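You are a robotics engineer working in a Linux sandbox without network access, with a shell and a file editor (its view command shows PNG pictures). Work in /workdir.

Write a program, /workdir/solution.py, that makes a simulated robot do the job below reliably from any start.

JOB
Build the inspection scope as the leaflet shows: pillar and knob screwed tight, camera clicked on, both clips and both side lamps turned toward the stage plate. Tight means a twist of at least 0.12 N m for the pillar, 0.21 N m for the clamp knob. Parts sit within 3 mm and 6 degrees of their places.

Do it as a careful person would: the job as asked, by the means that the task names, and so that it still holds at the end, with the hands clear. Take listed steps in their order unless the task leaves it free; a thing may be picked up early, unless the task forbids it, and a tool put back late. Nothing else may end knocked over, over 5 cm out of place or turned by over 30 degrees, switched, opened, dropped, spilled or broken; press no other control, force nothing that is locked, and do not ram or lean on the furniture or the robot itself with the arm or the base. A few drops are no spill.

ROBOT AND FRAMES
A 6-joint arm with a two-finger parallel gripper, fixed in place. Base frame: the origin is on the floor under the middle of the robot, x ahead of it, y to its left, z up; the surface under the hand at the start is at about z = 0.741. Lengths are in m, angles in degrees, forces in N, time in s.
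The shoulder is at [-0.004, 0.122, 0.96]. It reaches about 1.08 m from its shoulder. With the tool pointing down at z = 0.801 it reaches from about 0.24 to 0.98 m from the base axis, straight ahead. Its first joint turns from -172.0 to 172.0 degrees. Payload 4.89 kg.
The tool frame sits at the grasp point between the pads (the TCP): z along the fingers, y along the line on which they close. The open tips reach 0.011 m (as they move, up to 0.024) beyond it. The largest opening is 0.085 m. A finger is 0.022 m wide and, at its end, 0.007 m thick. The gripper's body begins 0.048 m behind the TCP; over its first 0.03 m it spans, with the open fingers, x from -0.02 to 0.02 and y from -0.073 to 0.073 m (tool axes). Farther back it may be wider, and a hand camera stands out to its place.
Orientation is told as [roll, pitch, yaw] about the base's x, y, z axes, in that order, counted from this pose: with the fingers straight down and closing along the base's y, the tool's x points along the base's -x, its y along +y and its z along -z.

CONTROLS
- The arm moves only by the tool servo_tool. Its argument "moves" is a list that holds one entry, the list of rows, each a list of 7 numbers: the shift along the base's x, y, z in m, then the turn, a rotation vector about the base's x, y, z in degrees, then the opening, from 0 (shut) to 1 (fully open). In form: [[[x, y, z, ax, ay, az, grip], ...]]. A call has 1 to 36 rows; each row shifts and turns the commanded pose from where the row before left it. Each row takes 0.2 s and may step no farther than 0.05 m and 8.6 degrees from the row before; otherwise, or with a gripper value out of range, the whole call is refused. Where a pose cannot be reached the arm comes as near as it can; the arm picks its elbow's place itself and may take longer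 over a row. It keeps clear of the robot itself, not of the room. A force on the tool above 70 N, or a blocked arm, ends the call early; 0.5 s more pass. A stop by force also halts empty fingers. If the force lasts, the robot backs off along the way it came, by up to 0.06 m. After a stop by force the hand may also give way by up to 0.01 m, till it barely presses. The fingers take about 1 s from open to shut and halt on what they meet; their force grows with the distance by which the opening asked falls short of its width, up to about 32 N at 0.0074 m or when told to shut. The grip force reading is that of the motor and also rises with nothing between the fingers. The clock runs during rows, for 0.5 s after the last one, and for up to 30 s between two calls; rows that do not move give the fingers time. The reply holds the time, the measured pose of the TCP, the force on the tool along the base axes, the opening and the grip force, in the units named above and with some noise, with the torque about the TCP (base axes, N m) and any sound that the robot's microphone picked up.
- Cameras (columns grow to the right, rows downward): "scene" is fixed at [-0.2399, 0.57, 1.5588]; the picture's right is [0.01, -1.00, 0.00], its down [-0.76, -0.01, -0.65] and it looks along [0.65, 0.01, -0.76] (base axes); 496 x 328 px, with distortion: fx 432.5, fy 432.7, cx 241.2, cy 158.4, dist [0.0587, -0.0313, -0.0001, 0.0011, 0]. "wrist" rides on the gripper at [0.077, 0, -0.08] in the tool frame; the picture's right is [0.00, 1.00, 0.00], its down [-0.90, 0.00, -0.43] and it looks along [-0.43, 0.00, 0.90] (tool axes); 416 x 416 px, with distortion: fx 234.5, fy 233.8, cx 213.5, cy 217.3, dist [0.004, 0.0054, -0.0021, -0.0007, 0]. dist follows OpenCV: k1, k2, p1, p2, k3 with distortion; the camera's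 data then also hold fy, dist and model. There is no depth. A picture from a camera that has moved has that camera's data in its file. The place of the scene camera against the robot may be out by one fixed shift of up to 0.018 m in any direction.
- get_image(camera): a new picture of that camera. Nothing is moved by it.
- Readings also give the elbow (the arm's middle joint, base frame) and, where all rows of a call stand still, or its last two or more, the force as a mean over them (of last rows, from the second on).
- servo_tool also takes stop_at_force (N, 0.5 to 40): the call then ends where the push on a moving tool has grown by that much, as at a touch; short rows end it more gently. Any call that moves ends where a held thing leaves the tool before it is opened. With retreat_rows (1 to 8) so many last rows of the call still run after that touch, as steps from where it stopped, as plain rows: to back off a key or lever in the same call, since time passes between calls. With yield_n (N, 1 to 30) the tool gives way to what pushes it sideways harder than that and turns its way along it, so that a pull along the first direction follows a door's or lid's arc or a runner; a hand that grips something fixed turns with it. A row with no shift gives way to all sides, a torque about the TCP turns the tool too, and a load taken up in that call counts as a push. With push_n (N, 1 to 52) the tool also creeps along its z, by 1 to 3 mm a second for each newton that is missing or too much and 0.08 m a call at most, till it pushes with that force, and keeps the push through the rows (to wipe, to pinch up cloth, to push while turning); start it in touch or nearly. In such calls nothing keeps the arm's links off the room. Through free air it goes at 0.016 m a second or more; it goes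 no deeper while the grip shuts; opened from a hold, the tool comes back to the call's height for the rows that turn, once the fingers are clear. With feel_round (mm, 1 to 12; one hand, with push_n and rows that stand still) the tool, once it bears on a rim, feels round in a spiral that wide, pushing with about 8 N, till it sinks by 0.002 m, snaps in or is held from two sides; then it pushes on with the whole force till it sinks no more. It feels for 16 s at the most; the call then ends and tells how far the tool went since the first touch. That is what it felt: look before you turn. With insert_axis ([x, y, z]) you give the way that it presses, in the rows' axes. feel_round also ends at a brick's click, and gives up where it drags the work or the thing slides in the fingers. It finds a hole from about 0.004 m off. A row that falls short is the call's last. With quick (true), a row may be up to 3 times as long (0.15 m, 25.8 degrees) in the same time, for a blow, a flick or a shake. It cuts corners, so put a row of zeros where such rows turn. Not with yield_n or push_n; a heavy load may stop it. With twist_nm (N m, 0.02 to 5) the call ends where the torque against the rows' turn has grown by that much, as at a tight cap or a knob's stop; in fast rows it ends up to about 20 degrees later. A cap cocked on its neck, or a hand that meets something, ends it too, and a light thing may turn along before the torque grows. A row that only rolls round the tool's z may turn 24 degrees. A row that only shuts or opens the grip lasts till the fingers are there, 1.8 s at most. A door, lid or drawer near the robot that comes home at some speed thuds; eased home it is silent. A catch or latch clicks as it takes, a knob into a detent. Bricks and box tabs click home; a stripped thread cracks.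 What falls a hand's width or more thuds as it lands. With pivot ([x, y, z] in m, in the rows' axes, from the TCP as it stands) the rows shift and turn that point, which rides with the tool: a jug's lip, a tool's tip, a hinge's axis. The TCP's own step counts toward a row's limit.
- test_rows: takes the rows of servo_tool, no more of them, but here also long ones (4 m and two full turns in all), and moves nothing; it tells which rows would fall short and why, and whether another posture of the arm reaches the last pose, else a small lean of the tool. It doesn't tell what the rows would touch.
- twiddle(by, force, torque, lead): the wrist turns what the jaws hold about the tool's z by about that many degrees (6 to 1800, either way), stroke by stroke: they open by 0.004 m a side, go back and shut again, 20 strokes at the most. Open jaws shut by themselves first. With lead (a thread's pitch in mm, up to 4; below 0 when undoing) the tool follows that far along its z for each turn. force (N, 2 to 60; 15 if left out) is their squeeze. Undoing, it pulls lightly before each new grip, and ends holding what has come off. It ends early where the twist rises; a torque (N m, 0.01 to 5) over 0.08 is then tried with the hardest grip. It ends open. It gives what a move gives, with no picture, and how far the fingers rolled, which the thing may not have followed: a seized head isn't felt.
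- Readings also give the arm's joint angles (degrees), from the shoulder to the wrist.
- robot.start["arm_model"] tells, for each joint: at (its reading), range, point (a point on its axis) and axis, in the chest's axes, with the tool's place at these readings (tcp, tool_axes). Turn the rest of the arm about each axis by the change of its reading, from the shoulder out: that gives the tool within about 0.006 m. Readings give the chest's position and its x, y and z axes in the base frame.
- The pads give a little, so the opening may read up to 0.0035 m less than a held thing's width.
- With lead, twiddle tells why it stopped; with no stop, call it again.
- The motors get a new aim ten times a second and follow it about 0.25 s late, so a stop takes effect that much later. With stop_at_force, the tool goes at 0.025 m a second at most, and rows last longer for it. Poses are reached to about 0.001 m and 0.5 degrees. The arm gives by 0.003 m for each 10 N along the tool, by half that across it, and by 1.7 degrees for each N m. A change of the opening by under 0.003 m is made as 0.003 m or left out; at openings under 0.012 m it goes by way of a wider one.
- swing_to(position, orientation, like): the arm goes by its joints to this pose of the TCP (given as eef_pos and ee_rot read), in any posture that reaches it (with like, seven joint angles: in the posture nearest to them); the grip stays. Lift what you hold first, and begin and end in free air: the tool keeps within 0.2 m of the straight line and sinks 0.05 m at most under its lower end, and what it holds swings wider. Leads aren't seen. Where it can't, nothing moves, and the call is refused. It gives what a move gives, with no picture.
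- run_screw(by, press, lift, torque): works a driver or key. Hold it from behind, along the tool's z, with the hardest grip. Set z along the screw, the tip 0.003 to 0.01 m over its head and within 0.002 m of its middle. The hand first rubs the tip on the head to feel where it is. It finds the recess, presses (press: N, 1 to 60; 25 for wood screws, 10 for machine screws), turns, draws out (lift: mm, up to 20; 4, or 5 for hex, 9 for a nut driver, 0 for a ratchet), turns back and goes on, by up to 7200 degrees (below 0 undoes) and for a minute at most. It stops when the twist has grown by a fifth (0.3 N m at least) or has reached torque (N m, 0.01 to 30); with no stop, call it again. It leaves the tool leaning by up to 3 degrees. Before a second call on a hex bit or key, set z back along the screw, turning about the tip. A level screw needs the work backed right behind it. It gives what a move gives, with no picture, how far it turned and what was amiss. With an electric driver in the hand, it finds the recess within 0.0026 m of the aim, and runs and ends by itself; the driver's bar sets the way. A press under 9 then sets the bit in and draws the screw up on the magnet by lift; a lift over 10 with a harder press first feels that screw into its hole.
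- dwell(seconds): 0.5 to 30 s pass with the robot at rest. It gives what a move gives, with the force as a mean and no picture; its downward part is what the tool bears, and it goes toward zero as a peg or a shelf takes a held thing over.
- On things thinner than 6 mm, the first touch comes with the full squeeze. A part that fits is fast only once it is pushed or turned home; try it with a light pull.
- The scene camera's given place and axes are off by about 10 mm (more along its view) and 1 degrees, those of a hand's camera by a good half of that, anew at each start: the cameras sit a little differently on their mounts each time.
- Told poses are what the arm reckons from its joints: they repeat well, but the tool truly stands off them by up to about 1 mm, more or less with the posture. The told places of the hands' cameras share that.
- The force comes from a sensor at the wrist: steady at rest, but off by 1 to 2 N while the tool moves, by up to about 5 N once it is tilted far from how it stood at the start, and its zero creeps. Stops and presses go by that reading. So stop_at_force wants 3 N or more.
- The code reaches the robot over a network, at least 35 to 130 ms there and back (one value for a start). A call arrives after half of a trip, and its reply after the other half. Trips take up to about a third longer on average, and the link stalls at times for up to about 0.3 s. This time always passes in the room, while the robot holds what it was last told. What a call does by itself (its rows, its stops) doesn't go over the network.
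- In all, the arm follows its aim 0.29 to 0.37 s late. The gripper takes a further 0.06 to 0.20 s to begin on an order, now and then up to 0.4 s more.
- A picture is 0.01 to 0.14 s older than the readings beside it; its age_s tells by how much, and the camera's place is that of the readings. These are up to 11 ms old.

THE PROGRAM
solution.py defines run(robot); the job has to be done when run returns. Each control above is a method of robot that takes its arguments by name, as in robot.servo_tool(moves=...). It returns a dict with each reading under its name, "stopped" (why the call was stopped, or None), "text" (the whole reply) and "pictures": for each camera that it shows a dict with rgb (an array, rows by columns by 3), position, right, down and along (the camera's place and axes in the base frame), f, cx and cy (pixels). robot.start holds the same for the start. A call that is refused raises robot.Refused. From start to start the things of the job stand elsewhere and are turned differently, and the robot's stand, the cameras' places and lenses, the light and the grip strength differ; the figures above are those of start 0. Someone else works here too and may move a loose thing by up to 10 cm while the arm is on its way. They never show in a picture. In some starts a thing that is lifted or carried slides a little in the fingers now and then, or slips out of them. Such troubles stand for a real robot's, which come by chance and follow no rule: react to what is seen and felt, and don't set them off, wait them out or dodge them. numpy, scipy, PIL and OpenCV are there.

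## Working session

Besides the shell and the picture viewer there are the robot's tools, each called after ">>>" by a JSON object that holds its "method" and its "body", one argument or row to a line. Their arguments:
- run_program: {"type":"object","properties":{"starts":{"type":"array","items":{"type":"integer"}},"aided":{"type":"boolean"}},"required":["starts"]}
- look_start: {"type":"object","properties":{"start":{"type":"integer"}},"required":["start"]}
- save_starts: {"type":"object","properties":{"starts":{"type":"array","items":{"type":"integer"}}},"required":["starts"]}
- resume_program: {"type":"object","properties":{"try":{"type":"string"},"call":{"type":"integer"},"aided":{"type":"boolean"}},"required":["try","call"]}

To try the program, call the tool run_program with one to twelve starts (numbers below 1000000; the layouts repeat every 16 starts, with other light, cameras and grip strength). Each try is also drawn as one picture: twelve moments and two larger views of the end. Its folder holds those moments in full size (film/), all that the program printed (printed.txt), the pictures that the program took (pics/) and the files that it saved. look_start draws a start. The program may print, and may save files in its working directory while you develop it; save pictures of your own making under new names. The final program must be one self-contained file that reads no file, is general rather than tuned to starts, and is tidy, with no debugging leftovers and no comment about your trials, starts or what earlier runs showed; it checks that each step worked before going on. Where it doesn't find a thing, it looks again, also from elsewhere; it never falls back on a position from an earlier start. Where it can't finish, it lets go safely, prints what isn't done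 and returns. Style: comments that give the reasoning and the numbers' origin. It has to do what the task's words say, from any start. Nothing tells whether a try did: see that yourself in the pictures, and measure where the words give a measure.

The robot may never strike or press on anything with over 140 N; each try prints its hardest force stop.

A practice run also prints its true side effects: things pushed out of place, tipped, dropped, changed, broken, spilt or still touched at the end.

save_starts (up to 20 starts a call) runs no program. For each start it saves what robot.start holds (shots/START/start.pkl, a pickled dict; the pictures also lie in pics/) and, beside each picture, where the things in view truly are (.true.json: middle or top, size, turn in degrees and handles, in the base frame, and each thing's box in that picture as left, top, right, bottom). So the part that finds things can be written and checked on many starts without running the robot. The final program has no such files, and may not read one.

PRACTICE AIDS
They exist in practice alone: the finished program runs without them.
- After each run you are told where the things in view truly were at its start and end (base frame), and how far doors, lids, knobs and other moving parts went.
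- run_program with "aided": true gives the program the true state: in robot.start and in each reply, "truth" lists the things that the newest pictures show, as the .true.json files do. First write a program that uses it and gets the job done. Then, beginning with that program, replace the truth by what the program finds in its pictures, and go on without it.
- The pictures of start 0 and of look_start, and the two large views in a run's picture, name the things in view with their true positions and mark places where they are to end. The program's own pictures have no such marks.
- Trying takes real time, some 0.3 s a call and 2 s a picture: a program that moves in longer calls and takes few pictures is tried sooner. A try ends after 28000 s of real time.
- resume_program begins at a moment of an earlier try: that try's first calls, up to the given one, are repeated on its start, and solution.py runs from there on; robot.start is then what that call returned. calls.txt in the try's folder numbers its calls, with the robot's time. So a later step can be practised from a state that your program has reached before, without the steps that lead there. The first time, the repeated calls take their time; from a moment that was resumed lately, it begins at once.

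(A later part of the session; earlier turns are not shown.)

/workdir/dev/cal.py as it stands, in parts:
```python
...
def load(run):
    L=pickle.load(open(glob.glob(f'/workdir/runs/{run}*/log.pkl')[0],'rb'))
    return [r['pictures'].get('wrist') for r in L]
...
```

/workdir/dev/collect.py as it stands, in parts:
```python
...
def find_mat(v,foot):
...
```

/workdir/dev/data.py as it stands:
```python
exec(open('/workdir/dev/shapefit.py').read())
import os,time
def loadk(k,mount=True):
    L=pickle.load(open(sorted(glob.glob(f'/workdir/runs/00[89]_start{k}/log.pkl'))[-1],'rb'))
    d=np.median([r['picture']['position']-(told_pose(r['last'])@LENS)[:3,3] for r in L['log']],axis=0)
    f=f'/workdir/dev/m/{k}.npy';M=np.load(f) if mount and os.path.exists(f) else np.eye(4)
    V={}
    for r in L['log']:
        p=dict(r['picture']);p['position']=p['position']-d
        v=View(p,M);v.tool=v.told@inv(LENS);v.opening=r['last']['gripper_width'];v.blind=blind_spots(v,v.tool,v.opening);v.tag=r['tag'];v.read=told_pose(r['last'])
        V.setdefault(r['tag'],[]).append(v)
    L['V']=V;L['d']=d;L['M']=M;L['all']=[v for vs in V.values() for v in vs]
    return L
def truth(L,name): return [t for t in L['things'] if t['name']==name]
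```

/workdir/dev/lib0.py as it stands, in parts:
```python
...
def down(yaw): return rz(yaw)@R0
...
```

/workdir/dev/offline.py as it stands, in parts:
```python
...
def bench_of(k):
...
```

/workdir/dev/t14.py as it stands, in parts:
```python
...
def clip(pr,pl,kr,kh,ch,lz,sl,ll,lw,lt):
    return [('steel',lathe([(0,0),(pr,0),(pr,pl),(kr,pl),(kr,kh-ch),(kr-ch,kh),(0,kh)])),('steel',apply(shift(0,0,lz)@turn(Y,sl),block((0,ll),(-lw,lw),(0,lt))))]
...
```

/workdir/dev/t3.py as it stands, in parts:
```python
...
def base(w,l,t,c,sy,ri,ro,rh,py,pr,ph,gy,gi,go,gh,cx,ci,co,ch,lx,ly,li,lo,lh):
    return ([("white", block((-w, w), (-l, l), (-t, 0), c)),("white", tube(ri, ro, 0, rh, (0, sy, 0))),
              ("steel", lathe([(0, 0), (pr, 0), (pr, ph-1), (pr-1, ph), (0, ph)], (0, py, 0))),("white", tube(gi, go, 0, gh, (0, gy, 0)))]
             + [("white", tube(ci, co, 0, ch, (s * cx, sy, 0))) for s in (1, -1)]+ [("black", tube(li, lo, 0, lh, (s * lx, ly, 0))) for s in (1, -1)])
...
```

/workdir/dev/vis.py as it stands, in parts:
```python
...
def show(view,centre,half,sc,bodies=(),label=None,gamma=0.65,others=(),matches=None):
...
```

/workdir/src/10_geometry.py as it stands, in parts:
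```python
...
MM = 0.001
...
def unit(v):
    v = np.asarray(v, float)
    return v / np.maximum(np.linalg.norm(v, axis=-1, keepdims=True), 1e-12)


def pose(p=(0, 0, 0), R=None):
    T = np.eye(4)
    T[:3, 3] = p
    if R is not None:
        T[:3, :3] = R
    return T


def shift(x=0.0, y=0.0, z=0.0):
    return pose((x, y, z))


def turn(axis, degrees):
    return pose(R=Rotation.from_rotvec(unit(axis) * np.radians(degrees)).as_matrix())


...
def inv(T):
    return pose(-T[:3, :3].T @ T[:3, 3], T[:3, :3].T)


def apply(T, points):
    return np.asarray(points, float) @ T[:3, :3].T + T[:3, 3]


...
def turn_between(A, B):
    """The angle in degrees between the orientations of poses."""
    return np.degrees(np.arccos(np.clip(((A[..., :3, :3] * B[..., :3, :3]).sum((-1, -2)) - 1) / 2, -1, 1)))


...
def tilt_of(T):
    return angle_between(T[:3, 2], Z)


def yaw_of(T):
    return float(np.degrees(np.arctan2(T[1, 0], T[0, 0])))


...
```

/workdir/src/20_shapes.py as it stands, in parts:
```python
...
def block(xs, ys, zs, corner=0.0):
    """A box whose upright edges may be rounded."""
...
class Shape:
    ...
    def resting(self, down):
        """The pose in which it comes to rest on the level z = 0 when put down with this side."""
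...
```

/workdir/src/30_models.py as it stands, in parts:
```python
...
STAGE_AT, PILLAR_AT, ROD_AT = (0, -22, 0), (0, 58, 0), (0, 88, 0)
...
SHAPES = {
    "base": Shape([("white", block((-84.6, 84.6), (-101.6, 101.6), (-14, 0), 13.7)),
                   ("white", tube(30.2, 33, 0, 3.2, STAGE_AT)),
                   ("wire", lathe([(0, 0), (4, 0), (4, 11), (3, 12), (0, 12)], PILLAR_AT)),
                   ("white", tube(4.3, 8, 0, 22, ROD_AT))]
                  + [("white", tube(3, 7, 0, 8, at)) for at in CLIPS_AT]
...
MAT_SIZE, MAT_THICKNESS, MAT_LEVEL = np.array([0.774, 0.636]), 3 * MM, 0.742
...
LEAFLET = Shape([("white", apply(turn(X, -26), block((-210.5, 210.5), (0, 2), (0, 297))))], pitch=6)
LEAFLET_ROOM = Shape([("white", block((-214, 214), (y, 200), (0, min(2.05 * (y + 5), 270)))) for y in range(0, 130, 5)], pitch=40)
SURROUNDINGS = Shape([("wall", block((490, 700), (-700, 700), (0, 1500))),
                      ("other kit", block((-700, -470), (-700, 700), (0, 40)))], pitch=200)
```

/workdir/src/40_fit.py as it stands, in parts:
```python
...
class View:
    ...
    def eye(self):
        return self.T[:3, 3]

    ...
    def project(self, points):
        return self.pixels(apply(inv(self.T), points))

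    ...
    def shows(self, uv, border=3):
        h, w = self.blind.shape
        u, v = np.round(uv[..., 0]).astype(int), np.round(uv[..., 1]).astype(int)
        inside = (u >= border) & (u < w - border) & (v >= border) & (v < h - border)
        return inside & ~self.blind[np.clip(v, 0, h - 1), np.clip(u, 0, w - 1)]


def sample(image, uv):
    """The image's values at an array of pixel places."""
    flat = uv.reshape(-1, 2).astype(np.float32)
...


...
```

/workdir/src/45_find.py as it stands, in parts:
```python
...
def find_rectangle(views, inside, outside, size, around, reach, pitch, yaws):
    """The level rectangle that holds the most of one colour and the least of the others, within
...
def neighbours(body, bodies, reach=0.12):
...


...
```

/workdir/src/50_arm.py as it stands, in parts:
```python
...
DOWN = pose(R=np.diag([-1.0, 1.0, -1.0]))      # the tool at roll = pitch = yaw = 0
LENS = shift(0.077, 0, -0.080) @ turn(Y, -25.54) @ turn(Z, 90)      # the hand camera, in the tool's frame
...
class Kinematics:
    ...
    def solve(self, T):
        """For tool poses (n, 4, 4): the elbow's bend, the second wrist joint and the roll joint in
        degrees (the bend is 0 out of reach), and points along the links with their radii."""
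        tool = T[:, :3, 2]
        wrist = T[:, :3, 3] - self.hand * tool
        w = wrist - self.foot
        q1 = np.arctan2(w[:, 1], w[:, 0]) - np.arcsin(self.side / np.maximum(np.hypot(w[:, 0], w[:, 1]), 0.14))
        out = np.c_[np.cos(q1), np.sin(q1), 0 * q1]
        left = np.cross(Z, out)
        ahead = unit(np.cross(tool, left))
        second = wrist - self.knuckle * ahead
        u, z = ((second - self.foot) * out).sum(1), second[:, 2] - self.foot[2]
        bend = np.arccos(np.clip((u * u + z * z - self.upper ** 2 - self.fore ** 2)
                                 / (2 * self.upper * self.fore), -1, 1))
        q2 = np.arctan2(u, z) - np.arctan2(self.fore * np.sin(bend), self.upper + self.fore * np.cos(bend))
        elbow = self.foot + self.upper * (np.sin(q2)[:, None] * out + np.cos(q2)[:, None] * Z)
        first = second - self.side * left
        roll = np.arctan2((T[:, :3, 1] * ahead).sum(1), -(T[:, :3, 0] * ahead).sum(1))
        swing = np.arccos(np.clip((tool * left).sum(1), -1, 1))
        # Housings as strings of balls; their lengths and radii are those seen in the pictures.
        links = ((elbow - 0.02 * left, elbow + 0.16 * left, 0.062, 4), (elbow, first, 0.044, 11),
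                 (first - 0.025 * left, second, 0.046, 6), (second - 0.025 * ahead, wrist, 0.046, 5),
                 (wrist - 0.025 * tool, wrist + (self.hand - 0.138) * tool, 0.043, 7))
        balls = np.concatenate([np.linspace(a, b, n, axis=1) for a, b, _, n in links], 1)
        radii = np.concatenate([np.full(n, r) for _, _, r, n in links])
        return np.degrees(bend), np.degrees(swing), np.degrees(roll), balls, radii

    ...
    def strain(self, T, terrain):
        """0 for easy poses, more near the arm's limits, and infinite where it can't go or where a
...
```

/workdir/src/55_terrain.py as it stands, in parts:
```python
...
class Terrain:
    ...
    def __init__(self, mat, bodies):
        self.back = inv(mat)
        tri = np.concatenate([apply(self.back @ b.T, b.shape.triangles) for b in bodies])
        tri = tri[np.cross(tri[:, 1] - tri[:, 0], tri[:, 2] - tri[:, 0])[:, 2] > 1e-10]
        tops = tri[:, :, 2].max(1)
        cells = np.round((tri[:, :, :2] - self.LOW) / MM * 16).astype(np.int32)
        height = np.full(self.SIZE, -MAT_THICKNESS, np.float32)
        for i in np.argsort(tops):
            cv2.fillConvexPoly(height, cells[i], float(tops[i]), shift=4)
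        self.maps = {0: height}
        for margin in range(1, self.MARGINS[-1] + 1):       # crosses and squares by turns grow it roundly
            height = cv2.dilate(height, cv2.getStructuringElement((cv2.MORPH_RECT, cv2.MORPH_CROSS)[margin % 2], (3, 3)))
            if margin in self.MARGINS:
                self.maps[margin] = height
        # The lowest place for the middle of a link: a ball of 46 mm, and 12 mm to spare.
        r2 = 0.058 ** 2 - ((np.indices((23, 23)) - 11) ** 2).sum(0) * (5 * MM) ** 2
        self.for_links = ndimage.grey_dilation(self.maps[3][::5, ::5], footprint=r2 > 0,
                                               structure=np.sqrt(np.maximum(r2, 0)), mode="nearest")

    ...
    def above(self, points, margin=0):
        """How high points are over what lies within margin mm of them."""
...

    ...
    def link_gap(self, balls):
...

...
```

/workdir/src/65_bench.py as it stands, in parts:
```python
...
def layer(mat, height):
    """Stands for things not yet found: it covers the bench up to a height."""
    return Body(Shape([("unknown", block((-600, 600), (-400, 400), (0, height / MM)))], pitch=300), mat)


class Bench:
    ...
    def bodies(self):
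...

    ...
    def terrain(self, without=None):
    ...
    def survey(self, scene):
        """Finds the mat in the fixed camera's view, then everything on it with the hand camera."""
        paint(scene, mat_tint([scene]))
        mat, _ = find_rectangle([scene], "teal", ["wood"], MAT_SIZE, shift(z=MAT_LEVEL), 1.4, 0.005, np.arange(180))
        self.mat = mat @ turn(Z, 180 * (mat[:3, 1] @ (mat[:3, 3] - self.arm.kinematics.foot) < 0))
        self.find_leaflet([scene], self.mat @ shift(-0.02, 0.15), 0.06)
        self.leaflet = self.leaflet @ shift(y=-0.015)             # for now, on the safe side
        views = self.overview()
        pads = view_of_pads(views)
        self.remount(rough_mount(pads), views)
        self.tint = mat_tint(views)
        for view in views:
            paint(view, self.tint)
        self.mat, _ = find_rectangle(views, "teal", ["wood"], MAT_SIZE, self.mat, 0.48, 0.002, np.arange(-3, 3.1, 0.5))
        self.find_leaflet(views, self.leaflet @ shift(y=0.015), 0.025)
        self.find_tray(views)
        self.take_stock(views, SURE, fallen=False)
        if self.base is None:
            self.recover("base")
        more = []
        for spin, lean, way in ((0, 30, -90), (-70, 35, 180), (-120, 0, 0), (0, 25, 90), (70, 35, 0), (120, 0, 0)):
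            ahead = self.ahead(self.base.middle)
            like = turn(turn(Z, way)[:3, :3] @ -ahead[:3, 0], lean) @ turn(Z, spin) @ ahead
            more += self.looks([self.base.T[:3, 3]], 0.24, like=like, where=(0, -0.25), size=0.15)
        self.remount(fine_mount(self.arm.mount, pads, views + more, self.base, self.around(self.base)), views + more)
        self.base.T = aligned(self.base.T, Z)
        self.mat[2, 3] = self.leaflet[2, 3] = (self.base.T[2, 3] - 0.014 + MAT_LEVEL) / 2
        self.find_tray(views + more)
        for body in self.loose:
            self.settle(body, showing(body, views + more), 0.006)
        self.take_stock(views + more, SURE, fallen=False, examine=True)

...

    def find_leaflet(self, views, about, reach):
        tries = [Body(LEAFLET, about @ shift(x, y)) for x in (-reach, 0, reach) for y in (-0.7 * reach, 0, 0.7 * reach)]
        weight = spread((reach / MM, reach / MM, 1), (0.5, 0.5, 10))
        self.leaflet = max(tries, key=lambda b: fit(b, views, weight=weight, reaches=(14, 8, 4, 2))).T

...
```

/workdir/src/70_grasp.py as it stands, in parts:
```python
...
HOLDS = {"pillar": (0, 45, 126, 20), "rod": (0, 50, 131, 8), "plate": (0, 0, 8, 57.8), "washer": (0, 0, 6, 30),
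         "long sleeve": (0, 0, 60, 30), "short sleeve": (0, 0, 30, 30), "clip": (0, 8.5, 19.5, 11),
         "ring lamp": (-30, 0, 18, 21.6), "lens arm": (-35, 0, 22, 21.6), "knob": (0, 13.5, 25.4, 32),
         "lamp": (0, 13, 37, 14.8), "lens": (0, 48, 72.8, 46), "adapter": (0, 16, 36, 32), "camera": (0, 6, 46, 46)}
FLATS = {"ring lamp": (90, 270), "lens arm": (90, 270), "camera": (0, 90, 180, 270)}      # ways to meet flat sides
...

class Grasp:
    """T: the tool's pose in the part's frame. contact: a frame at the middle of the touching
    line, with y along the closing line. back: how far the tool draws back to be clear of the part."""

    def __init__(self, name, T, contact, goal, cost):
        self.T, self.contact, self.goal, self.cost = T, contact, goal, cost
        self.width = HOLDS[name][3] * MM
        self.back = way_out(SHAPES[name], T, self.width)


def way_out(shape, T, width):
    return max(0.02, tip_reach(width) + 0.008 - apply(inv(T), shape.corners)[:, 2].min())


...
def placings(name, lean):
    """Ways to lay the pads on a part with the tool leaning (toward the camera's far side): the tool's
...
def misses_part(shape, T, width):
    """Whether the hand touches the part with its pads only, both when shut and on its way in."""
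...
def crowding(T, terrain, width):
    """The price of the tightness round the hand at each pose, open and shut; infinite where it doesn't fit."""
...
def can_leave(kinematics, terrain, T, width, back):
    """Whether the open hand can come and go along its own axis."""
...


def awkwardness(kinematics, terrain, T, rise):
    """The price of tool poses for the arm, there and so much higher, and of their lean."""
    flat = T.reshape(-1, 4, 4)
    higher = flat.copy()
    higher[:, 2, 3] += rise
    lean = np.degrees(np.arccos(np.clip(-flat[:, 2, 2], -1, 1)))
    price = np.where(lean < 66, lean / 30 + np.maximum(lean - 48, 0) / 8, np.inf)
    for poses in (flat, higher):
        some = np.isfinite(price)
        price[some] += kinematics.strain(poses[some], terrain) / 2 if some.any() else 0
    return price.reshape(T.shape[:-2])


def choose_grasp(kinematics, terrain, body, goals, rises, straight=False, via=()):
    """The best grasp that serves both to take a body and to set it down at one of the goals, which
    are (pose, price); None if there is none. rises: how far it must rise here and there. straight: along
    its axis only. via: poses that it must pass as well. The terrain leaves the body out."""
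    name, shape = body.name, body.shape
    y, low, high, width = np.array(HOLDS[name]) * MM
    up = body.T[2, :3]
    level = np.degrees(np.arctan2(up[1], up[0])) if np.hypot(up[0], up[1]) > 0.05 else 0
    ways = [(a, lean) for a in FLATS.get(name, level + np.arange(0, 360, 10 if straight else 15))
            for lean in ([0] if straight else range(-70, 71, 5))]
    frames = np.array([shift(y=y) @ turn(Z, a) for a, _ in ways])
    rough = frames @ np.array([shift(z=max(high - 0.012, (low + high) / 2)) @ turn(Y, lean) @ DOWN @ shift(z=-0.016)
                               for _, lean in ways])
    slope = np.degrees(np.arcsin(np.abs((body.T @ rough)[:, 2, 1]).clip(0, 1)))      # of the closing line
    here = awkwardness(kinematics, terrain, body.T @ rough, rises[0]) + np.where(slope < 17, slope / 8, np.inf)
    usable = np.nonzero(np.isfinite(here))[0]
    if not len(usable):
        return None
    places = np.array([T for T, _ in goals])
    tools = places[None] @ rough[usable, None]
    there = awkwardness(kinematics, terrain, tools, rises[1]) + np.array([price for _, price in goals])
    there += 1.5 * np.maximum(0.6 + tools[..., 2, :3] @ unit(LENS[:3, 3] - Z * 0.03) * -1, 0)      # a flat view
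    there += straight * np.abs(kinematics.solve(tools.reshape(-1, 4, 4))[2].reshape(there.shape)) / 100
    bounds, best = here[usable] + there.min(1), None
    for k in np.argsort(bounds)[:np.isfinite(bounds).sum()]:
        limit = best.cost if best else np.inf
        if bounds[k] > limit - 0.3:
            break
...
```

View /workdir/v/a.png

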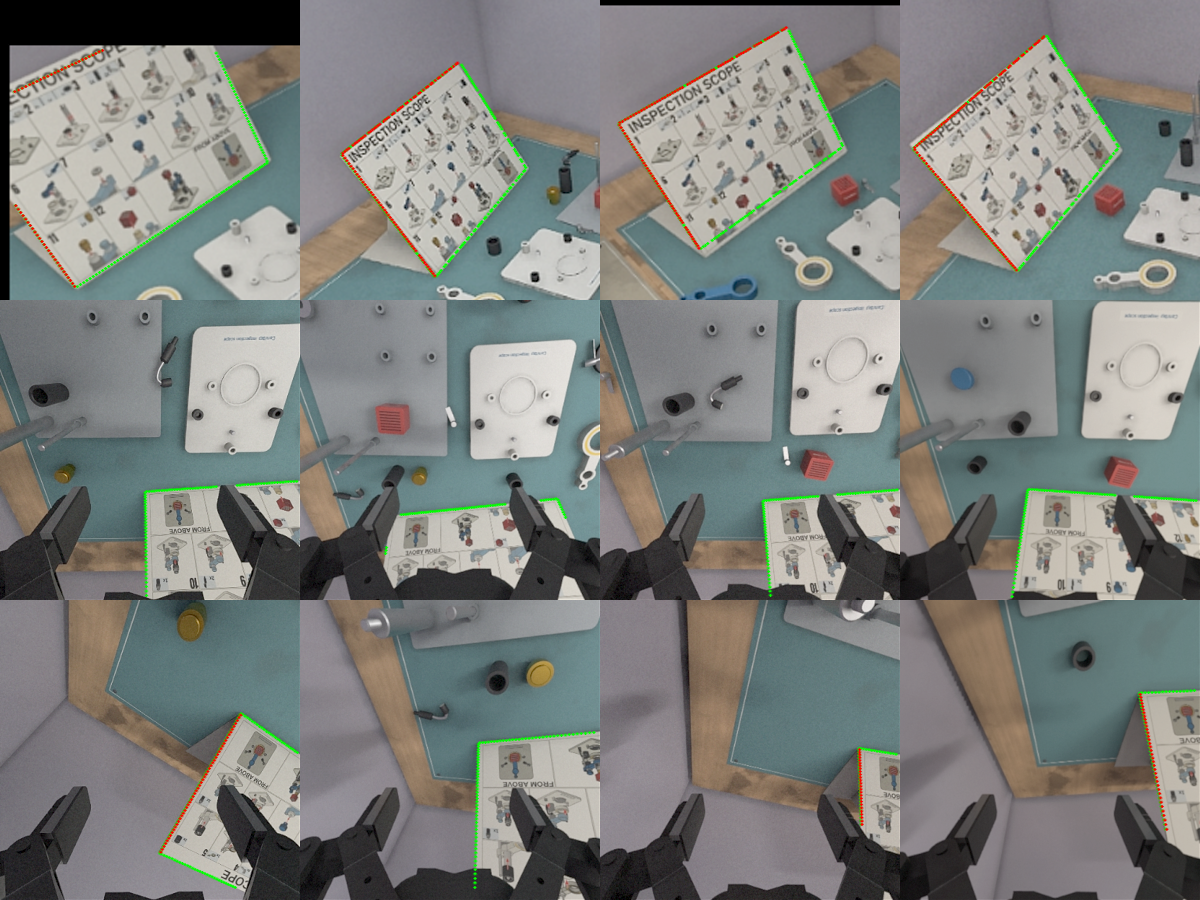

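```bash
cd /workdir && cat > dev/t18.py <<'E'
exec(open('/workdir/dev/offline.py').read())
ims=[]
for k in (0,3,5,7,11):
    L=loadk(k);B=bench_of(k);V=L['V']['survey'];K=B.arm.kinematics
    col=[]
    for v in (V[0],V[7]):
        im=show(v,None,208,0.6+1e-9,[])
        def line(a,b,c):
            P=apply(B.mat,np.linspace(a,b,60));ok=apply(inv(v.T),P)[:,2]>.05
            for u in v.project(P[ok])*.6: cv2.circle(im,(int(u[0]),int(u[1])),0,c,-1)
        for x,c in ((.49,(0,0,255)),(.55,(0,255,0))):
            line((x,-1.2,-.742),(x,-.3,-.742),c);line((x,-.34,-.003),(x,.4,-.003),c)
        col.append(im)
    ims.append(np.vstack(col))
    b=next(b for b in B.loose if b.name=='pillar');T=(pose(apply(b.T,(0,0,.129)))@DOWN)[None];balls,r=K.solve(T)[3:]
    x=apply(inv(B.mat),balls[0])[:,0]+r;print(k,np.round(apply(inv(B.mat),K.foot),2),x.max().round(3),x.argmax(),B.terrain(b).link_gap(balls))
cv2.imwrite('v/a.png',np.hstack(ims))
E
python dev/t18.py 2>&1 | tail -5
```

```text
0 [ 0.19 -0.88  0.22] 0.486 15 [-1.1521]
3 [ 0.04 -0.83  0.22] 0.482 15 [-1.1416]
5 [ 0.19 -0.78  0.22] 0.498 15 [-1.1653]
7 [-0.   -0.76  0.22] 0.443 15 [0.2068]
11 [ 0.19 -0.78  0.22] 0.48 15 [-1.1413]
```

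View /workdir/v/a.png

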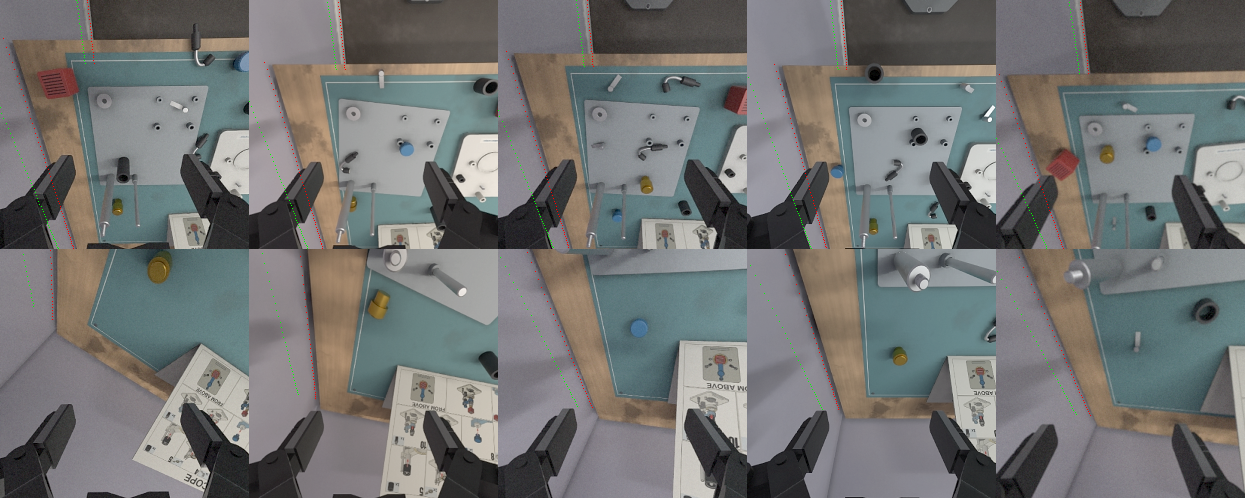

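```bash
cd /workdir && cat > dev/t18.py <<'E'
exec(open('/workdir/dev/offline.py').read())
rows=[]
for k in (0,3,5,7,11,12):
    L=loadk(k);B=bench_of(k);V=L['V']['survey'];o=[]
    for v in V[:3]:
        xs=np.arange(.44,.70,.001);ys=np.linspace(-1.05,-.85,30)
        P=apply(B.mat,np.stack([*np.meshgrid(xs,ys),np.full((30,len(xs)),-.742)],-1));uv=v.project(P)
        if not v.shows(uv).all(): continue
        p=np.log(np.median(sample(v.smooth,uv).mean(2),0)+5);d=np.gradient(p)
        e=apply(inv(B.mat),v.eye);pk=[i for i in range(2,len(d)-2) if abs(d[i])==abs(d[max(i-4,0):i+5]).max() and abs(d[i])>.006]
        o.append('eye %.2f %.2f: '%(e[0],e[2]+.742)+' '.join('%.3f%s'%(xs[i],'+' if d[i]>0 else '-') for i in pk))
    print(k,' | '.join(o))
E
python dev/t18.py 2>&1 | tail -6
```

```text
0 
3 
5 
7 
11 
12 
```

```bash
cd /workdir && sed -i 's/ys=np.linspace(-1.05,-.85,30)/ys=np.linspace(-.9,-.7,30)/; s/if not v.shows(uv).all(): continue/if not v.shows(uv,1).all(): print(uv.min((0,1)),uv.max((0,1)));continue/' dev/t18.py && python dev/t18.py 2>&1 | tail -12
```

```text
[  73.4219 -115.2143] [170.3937 -16.6473]
[ 46.6697 -98.3703] [143.3473  -5.6112]
[-37.0285 -99.3363] [69.9283 -6.735 ]
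7 
[  52.5795 -107.1134] [153.7754  -9.8703]
[ 25.2295 -91.8547] [126.5149   0.1208]
[-59.5467 -93.944 ] [52.0916 -1.583 ]
11 
[  52.0733 -128.7768] [154.3072 -26.1424]
[  24.7798 -112.1313] [127.0625 -15.1084]
[ -61.5338 -112.903 ] [ 51.6156 -16.9805]
12 
```

```bash
cd /workdir && sed -i 's/ys=np.linspace(-.9,-.7,30)/ys=np.linspace(-.58,-.46,30)/' dev/t18.py && python dev/t18.py 2>&1 | tail -12
```

```text
[-11.5486  20.0493] [73.5754 62.2247]
0 eye 0.27 1.04: 0.449- 0.456- 0.481+ 0.502+ 0.514- 0.532+ | eye 0.17 1.06: 0.445+ 0.480+ 0.497+ 0.511+ 0.524- 0.544+
[ 0.3224 37.8994] [80.7692 77.2054]
3 eye 0.27 1.04: 0.470- 0.482+ 0.503+ 0.517- | eye 0.17 1.07: 0.471- 0.482+ 0.511+ 0.524- 0.530-
[-6.7167 27.0959] [76.6023 68.9235]
5 eye 0.27 1.04: 0.442+ 0.451- 0.459+ 0.465- 0.482+ 0.500+ 0.515- 0.560- | eye 0.17 1.06: 0.453- 0.466- 0.482+ 0.497+ 0.510+ 0.530- 0.542+
7 eye 0.29 1.04: 0.462- 0.471- 0.481+ 0.500+ 0.512- | eye 0.20 1.07: 0.461- 0.468- 0.481+ 0.496+ 0.508+ 0.523- | eye -0.06 1.07: 0.466- 0.481+ 0.496+ 0.530+ 0.549-
[-10.0358  42.4083] [72.7368 81.537 ]
11 eye 0.26 1.03: 0.454+ 0.464- 0.481+ 0.501+ 0.520- | eye 0.16 1.05: 0.456- 0.466- 0.480+ 0.512+ 0.530-
[-11.5297  27.4591] [72.3797 69.0291]
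12 eye 0.26 1.04: 0.466- 0.472- 0.482+ 0.506+ 0.521- | eye 0.16 1.07: 0.444+ 0.472- 0.483+ 0.514+ 0.530-
```

```bash
cd /workdir && python - <<'E'
s=open('src/50_arm.py').read()
s=s.replace("(first - 0.025 * left, second, 0.046, 6)","(first - 0.012 * left, second, 0.046, 6)")
open('src/50_arm.py','w').write(s)
s=open('src/55_terrain.py').read()
s=s.replace("a ball of 46 mm, and 12 mm to spare","a ball of 46 mm, and 10 mm to spare").replace("r2 = 0.058 ** 2","r2 = 0.053 ** 2")
open('src/55_terrain.py','w').write(s)
s=open('src/30_models.py').read()
s=s.replace("block((490, 700)","block((492, 700)")
open('src/30_models.py','w').write(s)
s=open('src/65_bench.py').read()
s=s.replace("(self.base.T[2, 3] - 0.014 + MAT_LEVEL) / 2\n","(self.base.T[2, 3] - 0.014 + MAT_LEVEL) / 2\n        self.find_mat(views)\n")
s=s.replace('''        self.mat, _ = find_rectangle(views, "teal", ["wood"], MAT_SIZE, self.mat, 0.48, 0.002, np.arange(-3, 3.1, 0.5))
''','''        self.find_mat(views)
''').replace('''    def find_leaflet(''','''    def find_mat(self, views):
        self.mat, _ = find_rectangle(views, "teal", ["wood"], MAT_SIZE, self.mat, 0.48, 0.002, np.arange(-3, 3.1, 0.25))

    def find_leaflet(''').replace("shift(y=-0.015)             # for now, on the safe side","shift(y=-0.03)              # for now, on the safe side").replace("self.leaflet @ shift(y=0.015), 0.025","self.leaflet @ shift(y=0.03), 0.03")
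s=s.replace('''block((-600, 600), (-400, 400), (0, height / MM)))''','''block((-600, 600), (-400, 400), (-3, height / MM)))''')
open('src/65_bench.py','w').write(s)
s=open('src/30_models.py').read()
s=s.replace("(0, min(2.05 * (y + 5), 270))","(0, min(2.05 * (y + 5), 270))")
open('src/30_models.py','w').write(s)
E
cat > dev/t22.py <<'E'
exec(open('/workdir/dev/offline.py').read())
for k in (0,3,10):
    B=bench_of(k);K=B.arm.kinematics
    for st in STEPS[:11]:
        b=next((b for b in B.loose if b.name==st.name),None);B.loose.remove(b);b.T=B.base.T@st.seat;B.built.append(b)
    for b in [b for b in B.loose if b.name=='lamp']:
        ter=B.terrain(b);o=[]
        up=b.T[2,:3];level=np.degrees(np.arctan2(up[1],up[0]));print(k,np.round(apply(inv(B.mat),b.middle),3),'tilt %.0f level %.0f'%(tilt_of(b.T),level))
        for a in (0,180):
          for lean in (-55,-45,-35,35,45,55):
            P,h,pr=placings('lamp',lean);P=turn(Z,level+a)@P
            aw=awkwardness(K,ter,b.T@P[:1],.03)[0]
            if tilt_of(b.T@P[0]@DOWN)>66: continue
            cr=crowding(b.T@P,ter,.0148);ok=np.nonzero(np.isfinite(cr))[0];ms=[i for i in ok[::3] if misses_part(b.shape,P[i],.0148)]
            pl=[]
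            for st in STEPS[11:13]:
                G=np.array([B.base.T@st.seat@turn(Z,y)@P[ms[0]] for y in range(0,360,15)]) if ms else None
                if ms: aa=np.isfinite(awkwardness(K,ter,G,.03));cc=np.isfinite(crowding(G,ter,.0148));pl.append((int(aa.sum()),int(cc.sum()),int((aa&cc).sum()),int(sum(can_leave(K,ter,g,.0148,way_out(b.shape,P[ms[0]],.0148)) for g in G[aa&cc]))))
            print('  ',a,lean,'aw %.1f'%aw,len(P),len(ok),len(ms),pl)
E
OMP_NUM_THREADS=1 python dev/t22.py 2>&1 | tail -45
```

```text
0 [ 0.137 -0.328  0.006] tilt 88 level 89
   0 35 aw 3.4 276 0 0 []
   0 45 aw 2.2 273 62 21 [(7, 10, 6, 5), (5, 9, 3, 3)]
   0 55 aw 1.7 258 52 18 [(6, 0, 0, 0), (5, 0, 0, 0)]
   180 -55 aw 1.1 258 52 18 [(8, 0, 0, 0), (6, 0, 0, 0)]
   180 -45 aw 1.4 273 64 22 [(8, 10, 6, 5), (6, 9, 3, 3)]
   180 -35 aw 2.4 276 52 18 [(8, 0, 0, 0), (5, 0, 0, 0)]
0 [ 0.095 -0.115  0.006] tilt 79 level 99
   0 35 aw inf 276 0 0 []
   0 45 aw 1.5 273 0 0 []
   0 55 aw 0.9 258 0 0 []
   180 -55 aw 0.8 258 0 0 []
   180 -45 aw 1.1 273 0 0 []
   180 -35 aw inf 276 0 0 []
3 [-0.159 -0.217  0.007] tilt 89 level 92
   0 35 aw inf 276 0 0 []
   0 45 aw inf 273 0 0 []
   0 55 aw inf 258 0 0 []
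   180 -55 aw inf 258 48 16 [(9, 0, 0, 0), (9, 0, 0, 0)]
   180 -45 aw inf 273 12 4 [(10, 0, 0, 0), (9, 0, 0, 0)]
   180 -35 aw inf 276 0 0 []
3 [ 0.345 -0.11   0.012] tilt 88 level 90
   0 35 aw inf 276 21 7 [(10, 0, 0, 0), (8, 0, 0, 0)]
   0 45 aw inf 273 42 14 [(9, 10, 7, 6), (8, 10, 6, 6)]
   0 55 aw inf 258 41 14 [(8, 0, 0, 0), (6, 0, 0, 0)]
   180 -55 aw inf 258 41 14 [(9, 0, 0, 0), (9, 0, 0, 0)]
   180 -45 aw inf 273 44 15 [(10, 10, 7, 6), (9, 10, 6, 6)]
   180 -35 aw inf 276 24 8 [(10, 0, 0, 0), (9, 0, 0, 0)]
10 [0.176 0.031 0.01 ] tilt 96 level 91
   0 35 aw inf 276 0 0 []
   0 45 aw inf 273 0 0 []
   0 55 aw inf 258 0 0 []
   180 -55 aw inf 258 34 12 [(8, 0, 0, 0), (7, 0, 0, 0)]
   180 -45 aw inf 273 39 13 [(9, 10, 6, 5), (6, 10, 4, 4)]
   180 -35 aw inf 276 35 12 [(8, 0, 0, 0), (7, 0, 0, 0)]
10 [ 0.385 -0.194  0.006] tilt 88 level 89
   0 35 aw inf 276 0 0 []
   0 45 aw inf 273 20 7 [(7, 10, 6, 5), (5, 10, 4, 4)]
   0 55 aw inf 258 22 8 [(6, 10, 5, 5), (5, 10, 4, 3)]
   180 -55 aw inf 258 22 8 [(8, 7, 4, 4), (7, 10, 4, 4)]
   180 -45 aw inf 273 20 7 [(9, 10, 6, 5), (7, 10, 4, 4)]
   180 -35 aw inf 276 0 0 []
```

```bash
cd /workdir && python - <<'E'
s=open('src/70_grasp.py').read()
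a=s.index('class Grasp:');b=s.index('def way_out')
s=s[:a]+'''class Grasp:
    """T: the tool's pose in the part's frame. contact: a frame at the middle of the touching line,
    with y along the closing line. back: how far the tool draws back to be clear of the part.
    start, goal: the part's poses where it is taken and where it is set down."""

    def __init__(self, name, T, contact, start, goal, cost):
        self.T, self.contact, self.start, self.goal, self.cost = T, contact, start, goal, cost
        self.width = HOLDS[name][3] * MM
        self.back = way_out(SHAPES[name], T, self.width)


'''+s[b:]
a=s.index('def awkwardness')
s=s[:a]+'''def awkwardness(kinematics, terrain, T, rise):
    """The price of tool poses for the arm, there and so much higher, and of their lean and slant."""
    flat = T.reshape(-1, 4, 4)
    higher = flat.copy()
    higher[:, 2, 3] += rise
    lean, slant = np.degrees(np.arccos(np.clip(-flat[:, 2, 2], -1, 1))), np.degrees(np.arcsin(np.abs(flat[:, 2, 1]).clip(0, 1)))
    price = np.where((lean < 66) & (slant < 17), lean / 30 + np.maximum(lean - 48, 0) / 8 + slant / 8, np.inf)
    for poses in (flat, higher):
        some = np.isfinite(price)
        price[some] += kinematics.strain(poses[some], terrain) / 2 if some.any() else 0
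    return price.reshape(T.shape[:-2])


def choose_grasp(kinematics, terrain, name, starts, goals, rise, straight=False, via=()):
    """The best grasp that serves both to take a part at one of the starts and to set it down at one
    of the goals, all (pose, price); None if there is none. rise: from how high it has to come down.
    straight: along its axis only. via: poses that it must pass too. The terrain leaves the part out."""
    shape = SHAPES[name]
    y, low, high, width = np.array(HOLDS[name]) * MM
    up = starts[0][0][2, :3]
    level = np.degrees(np.arctan2(up[1], up[0])) if np.hypot(up[0], up[1]) > 0.05 else 0
    ways = [(a, lean) for a in FLATS.get(name, level + np.arange(0, 360, 15))
            for lean in ([0] if straight else range(-180, 180, 5))]
    frames = np.array([shift(y=y) @ turn(Z, a) for a, _ in ways])
    middle = shift(z=max(high - 0.012, (low + high) / 2))
    rough = frames @ np.array([middle @ turn(Y, lean) @ DOWN @ shift(z=-0.016) for _, lean in ways])
    ends = [np.array([T for T, _ in end]) for end in (starts, goals)]
    usable = np.all([(end[0] @ rough)[:, 2, 2] < -0.35 for end in ends], axis=0)
    ways, frames, rough = [way for way, u in zip(ways, usable) if u], frames[usable], rough[usable]
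    if not ways:
        return None
    tools = [end[None] @ rough[:, None] for end in ends]
    prices = [awkwardness(kinematics, terrain, T, height) + np.array([price for _, price in end])
              for T, height, end in zip(tools, (0.03, rise), (starts, goals))]
    sight = tools[1][..., 2, :3] @ unit(LENS[:3, 3] - 0.03 * Z)        # how steeply the camera sees the part
    prices[1] += 1.5 * np.maximum(0.6 - sight, 0)
    if straight:                                                       # screwing needs room to roll
        prices[1] += np.abs(kinematics.solve(tools[1].reshape(-1, 4, 4))[2].reshape(sight.shape)) / 100
    bounds, best = prices[0].min(1) + prices[1].min(1), None
    for k in np.argsort(bounds)[:np.isfinite(bounds).sum()]:
        limit = best.cost - 0.1 if best else np.inf
        if bounds[k] > limit - 0.2:
            break
        poses, heights, price = placings(name, ways[k][1])
        poses = frames[k] @ poses
        price = price + bounds[k] + np.abs(heights - shape.mass_centre[2]) * np.hypot(*up[:2]) / 0.02      # its weight
        chosen = np.zeros((2, len(poses)), int)
        for side, end in enumerate(ends):
            extra, least = prices[side][k] - prices[side][k].min(), np.full(len(poses), np.inf)
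            for e in np.argsort(extra)[:min(14, np.isfinite(extra).sum())]:
                open_ = np.nonzero((price + extra[e] < limit) & (extra[e] < least - 0.05))[0]
                total = extra[e] + crowding(end[e] @ poses[open_], terrain, width)
                if np.isfinite(total).any():
                    T = poses[open_[total.argmin()]]
                    if can_leave(kinematics, terrain, end[e] @ T, width, way_out(shape, T, width)):
                        better = total < least[open_]
                        least[open_[better]], chosen[side, open_[better]] = total[better], e
            price = price + least
        for T in via:
            some = price < limit
            price[some] += crowding(T @ poses[some], terrain, width) / len(via)
        for i in np.argsort(price)[:(price < limit).sum()]:
            start, goal = ends[0][chosen[0, i]], ends[1][chosen[1, i]]
            if misses_part(shape, poses[i], width) and all(
                    can_leave(kinematics, terrain, T @ poses[i], width, way_out(shape, poses[i], width)) for T in (start, goal)):
                best = Grasp(name, poses[i], frames[k] @ shift(z=heights[i]), start, goal, price[i])
                break
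    return best


def free_spots(terrain, mat, foot, count=4):
    """Places on the bare mat, far from everything and within easy reach."""
    bare = (np.abs(terrain.maps[0][::5, ::5]) < 0.5 * MM).astype(np.uint8)
    room = cv2.distanceTransform(bare, cv2.DIST_L2, 5) * 5 * MM
    rows, columns = np.indices(bare.shape)
    places = apply(mat, np.dstack([columns * 5 * MM + terrain.LOW[0], rows * 5 * MM + terrain.LOW[1], 0 * rows]))
    merit = np.minimum(room, 0.1) - 0.15 * np.abs(np.linalg.norm((places - foot)[..., :2], axis=2) - 0.65) - (room < 0.02)
    spots = []
    for _ in range(count):
        spots.append(places.reshape(-1, 3)[merit.argmax()])
        merit[np.linalg.norm(places - spots[-1], axis=2) < 0.07] -= 1
    return spots


def stations(terrain, spots, name, rest):
    """Poses, with prices, in which a part can be put down on the way, resting like this."""
    shape, found = SHAPES[name], []
    for spot in spots:
        for yaw in [0] if name in ROUND and abs(rest[2, 2]) > 0.999 else range(0, 360, 20):
            T = pose(spot) @ turn(Z, yaw) @ rest
            under = apply(T, shape.sparse) * (1, 1, 0) + Z * spot[2]
            if terrain.above(under, 7).min() > -0.5 * MM:
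                found.append((T, 0.0 if terrain.above(under, 25).min() > -0.5 * MM else 0.7))
    return found


def plan_move(kinematics, terrain, mat, body, goals, rise, straight):
    """The grasp for a part's next move: to one of the goals, or, where that is impossible or much
    harder, to a free spot from which it goes better. Gives the grasp, or None, and which of the two it is."""
    name, here = body.name, [(body.T, 0.0)]
    best = choose_grasp(kinematics, terrain, name, here, goals, rise, straight)
    final, price = True, best.cost if best else np.inf
    if price < 5.5:
        return best, final
    spots = free_spots(terrain, mat, kinematics.foot)
    rests = [body.shape.resting(-body.T[2, :3])]
    if name not in ("clip", "lamp", "rod") and tilt_of(body.T) > 20:
        rests.append(np.eye(4))
    for rest in rests:
        options = stations(terrain, spots, name, rest)
        for _ in range(4):
            second = options and choose_grasp(kinematics, terrain, name, options, goals, rise, straight)
            if not second or second.cost + 1.5 > price:
                break
            first = choose_grasp(kinematics, terrain, name, here, [(second.start, 0.0)] + [
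                (second.start @ turn(Z, a), 0.0) for a in range(15, 360, 15) if name in ROUND], 0.03)
            if first and max(first.cost, second.cost) + 1.5 < price:
                best, final, price = first, False, max(first.cost, second.cost) + 1.5
                break
            options = [(T, p) for T, p in options if turn_between(T, second.start) > 25
                       or np.linalg.norm((T - second.start)[:3, 3]) > 0.06]
    if best is None and tilt_of(body.T) > 135 and name in ROUND:      # upside down: onto its side first
        options = stations(terrain, spots, name, body.shape.resting(X))
        best, final = options and choose_grasp(kinematics, terrain, name, here, options, 0.03), False
    return best, final
'''
open('src/70_grasp.py','w').write(s)
E
cat > dev/t21.py <<'E'
exec(open('/workdir/dev/offline.py').read())
for k in map(int,sys.argv[1:]):
    B=bench_of(k);out=[];t0=time.time();K=B.arm.kinematics
    for st in STEPS:
        bs=[b for b in B.loose if b.name==st.name]
        if not bs: continue
        b=bs[0];seat=B.base.T@st.seat
        yaws=range(0,360,15) if st.name in ROUND or st.swivels else [0]
        goals=[(seat@turn(Z,a),1.0*(st.swivels and a!=0)) for a in yaws];o=[]
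        for _ in range(3):
            g,final=plan_move(K,B.terrain(b),B.mat,b,goals,st.rims[0]+.02,bool(st.screw))
            if not g: o.append('NONE');break
            o.append('%.1f(%d/%d%s)'%(g.cost,tilt_of(b.T@g.T@DOWN),tilt_of(g.goal@g.T@DOWN),' t' if final and st.swivels and turn_between(g.goal,seat)>1 else ''));b.T=g.goal
            if final: break
        if not g or len(o)>1 or g.cost>4: out.append(st.name+' '+'>'.join(o))
        B.loose.remove(b);b.T=seat;B.built.append(b)
    print(k,', '.join(out),'%.0fs'%(time.time()-t0),flush=True)
E
export OMP_NUM_THREADS=1; (timeout 1500 python dev/t21.py 0 1 2 3 4 5 6 7 > /tmp/a.txt 2>&1 &  timeout 1500 python dev/t21.py 8 9 10 11 12 13 14 15 >/tmp/b.txt 2>&1; wait); cat /tmp/a.txt /tmp/b.txt | grep -v -i "warn\|mass_centre" | tail -30
```

```text
0 pillar NONE, clip 1.5(0/5)>7.2(50/40), clip NONE, knob NONE, lamp 6.5(47/39 t), lamp 5.6(1/12)>6.7(44/45 t) 103s
1 clip 6.8(39/44 t), clip 3.9(1/9)>7.2(50/40), lamp 6.7(44/44 t), lamp 2.1(1/9)>6.7(44/45 t) 27s
2 plate 4.3(5/4), clip 3.8(2/8)>7.9(50/40 t), ring lamp NONE, short sleeve 4.8(44/45), lens arm 0.0(0/0)>0.6(5/4), lamp 1.8(3/15)>6.4(44/45), lamp 2.2(16/15)>11.9(64/25 t), adapter 4.2(45/45) 92s
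3 lamp 0.7(0/1)>6.4(44/44), lamp 0.7(1/0)>6.7(44/45 t), adapter 1.2(8/15)>4.0(44/44) 51s
4 clip 7.1(42/45), lamp 7.7(17/15)>6.4(44/44), lamp 7.9(45/55 t) 56s
5 pillar 0.4(4/5)>0.1(0/0), lamp 6.6(44/45), lamp 1.7(0/1)>6.7(44/44 t) 82s
6 lamp 7.1(39/49), lamp 8.1(33/55 t) 79s
7 knob 0.4(0/9)>0.1(0/0), lamp 0.7(0/1)>6.9(44/45), lamp 6.7(40/49 t) 65s
8 plate 4.6(29/29)>2.6(0/0), knob 0.7(10/9)>0.3(0/0), lamp 6.6(44/44), lamp 2.1(0/10)>6.7(44/44 t) 100s
9 lamp 6.6(37/50), lamp 0.8(1/1)>6.7(44/44 t) 105s
10 lamp 1.0(0/5)>6.4(44/45), lamp NONE 62s
11 lamp 6.4(38/50), lamp 0.6(0/0)>6.7(44/45 t) 61s
12 pillar NONE, lens arm 3.3(24/24)>0.4(5/5), knob NONE, lamp 3.9(3/12)>6.4(44/45), lamp 4.2(17/16)>6.7(44/45 t) 37s
13 plate 4.4(25/25)>2.6(0/0), lamp 1.1(0/0)>6.4(44/45), lamp 1.7(6/5)>6.7(44/45 t), adapter 2.3(20/25)>4.0(44/44) 68s
14 lamp 0.9(0/2)>6.4(44/45), lamp 7.2(43/45 t) 86s
15 lamp 7.5(35/54 t), lamp 6.7(44/44 t) 53s
```

```bash
cd /workdir && cat > dev/t22.py <<'E'
exec(open('/workdir/dev/offline.py').read())
for k in (0,2,8,10,12):
    B=bench_of(k);K=B.arm.kinematics;P=apply(B.base.T,np.array(PILLAR_AT)*MM)
    T=np.array([pose(P+Z*(z-.022))@DOWN for z in (.100,.115,.15,.165,.18,.195)]);T[:,2,3]+=.044
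    print(k,'r %.3f'%np.hypot(*(P-K.foot)[:2]),K.solve(T)[0].round(),np.round(apply(inv(B.mat),K.foot),2),np.round(apply(inv(B.mat),B.base.middle),2))
for k,n in ((0,'clip'),(2,'ring lamp'),(10,'lamp')):
    B=bench_of(k)
    for b in B.loose:
        if b.name==n: print(k,n,np.round(apply(inv(B.mat),b.middle),3),round(yaw_of(inv(B.mat)@b.T)),round(tilt_of(b.T)),'r %.3f'%np.hypot(*(b.middle-K.foot)[:2]),[(o.name,round(float(cKDTree(apply(o.T,o.shape.skin)).query(apply(b.T,b.shape.skin))[0].min()*1000))) for o in neighbours(b,B.bodies(),0.02)])
E
OMP_NUM_THREADS=1 python dev/t22.py 2>&1 | tail -10; python -c "
import json;print([t for t in json.load(open('/workdir/shots/0/pics/000_scene.true.json'))['things'] if 'base' in t['name']]); print({k:v for k,v in json.load(open('/workdir/shots/0/pics/000_scene.true.json')).items() if k!='things'})"
```

```text
0 r 0.900 [19. 16.  0.  0.  0.  0.] [ 0.19 -0.88  0.22] [-0.02 -0.06  0.02]
2 r 0.866 [38. 37. 33. 31. 28. 25.] [ 0.14 -0.88  0.22] [-0.01 -0.08  0.02]
8 r 0.865 [39. 37. 33. 31. 29. 26.] [ 0.14 -0.88  0.22] [-0.01 -0.08  0.02]
10 r 0.874 [35. 33. 29. 26. 23. 20.] [ 0.19 -0.88  0.22] [ 0.   -0.08  0.02]
12 r 0.918 [0. 0. 0. 0. 0. 0.] [ 0.09 -0.88  0.22] [-0.01 -0.02  0.02]
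0 clip [-0.046 -0.245  0.005] -127 96 r 0.675 [('plate', 16), ('short sleeve', 27)]
0 clip [ 0.086 -0.309  0.007] -2 85 r 0.578 [('knob', 0), ('lamp', 8)]
2 ring lamp [-0.256  0.034  0.009] 87 0 r 0.994 [('plate', 45)]
10 lamp [0.176 0.031 0.01 ] 121 96 r 0.907 [('tray', 1), ('rod', 72)]
10 lamp [ 0.385 -0.194  0.006] -173 88 r 0.710 [('tray', 9)]
[{'name': 'scope base', 'centre': [0.487, 0.727, 0.76], 'size': [0.17, 0.204, 0.036], 'yaw': -45.0, 'tilt': 0, 'foot_top_z': [0.742, 0.778], 'box': [123, 107, 225, 187]}]
{'time_s': 0.0}
```

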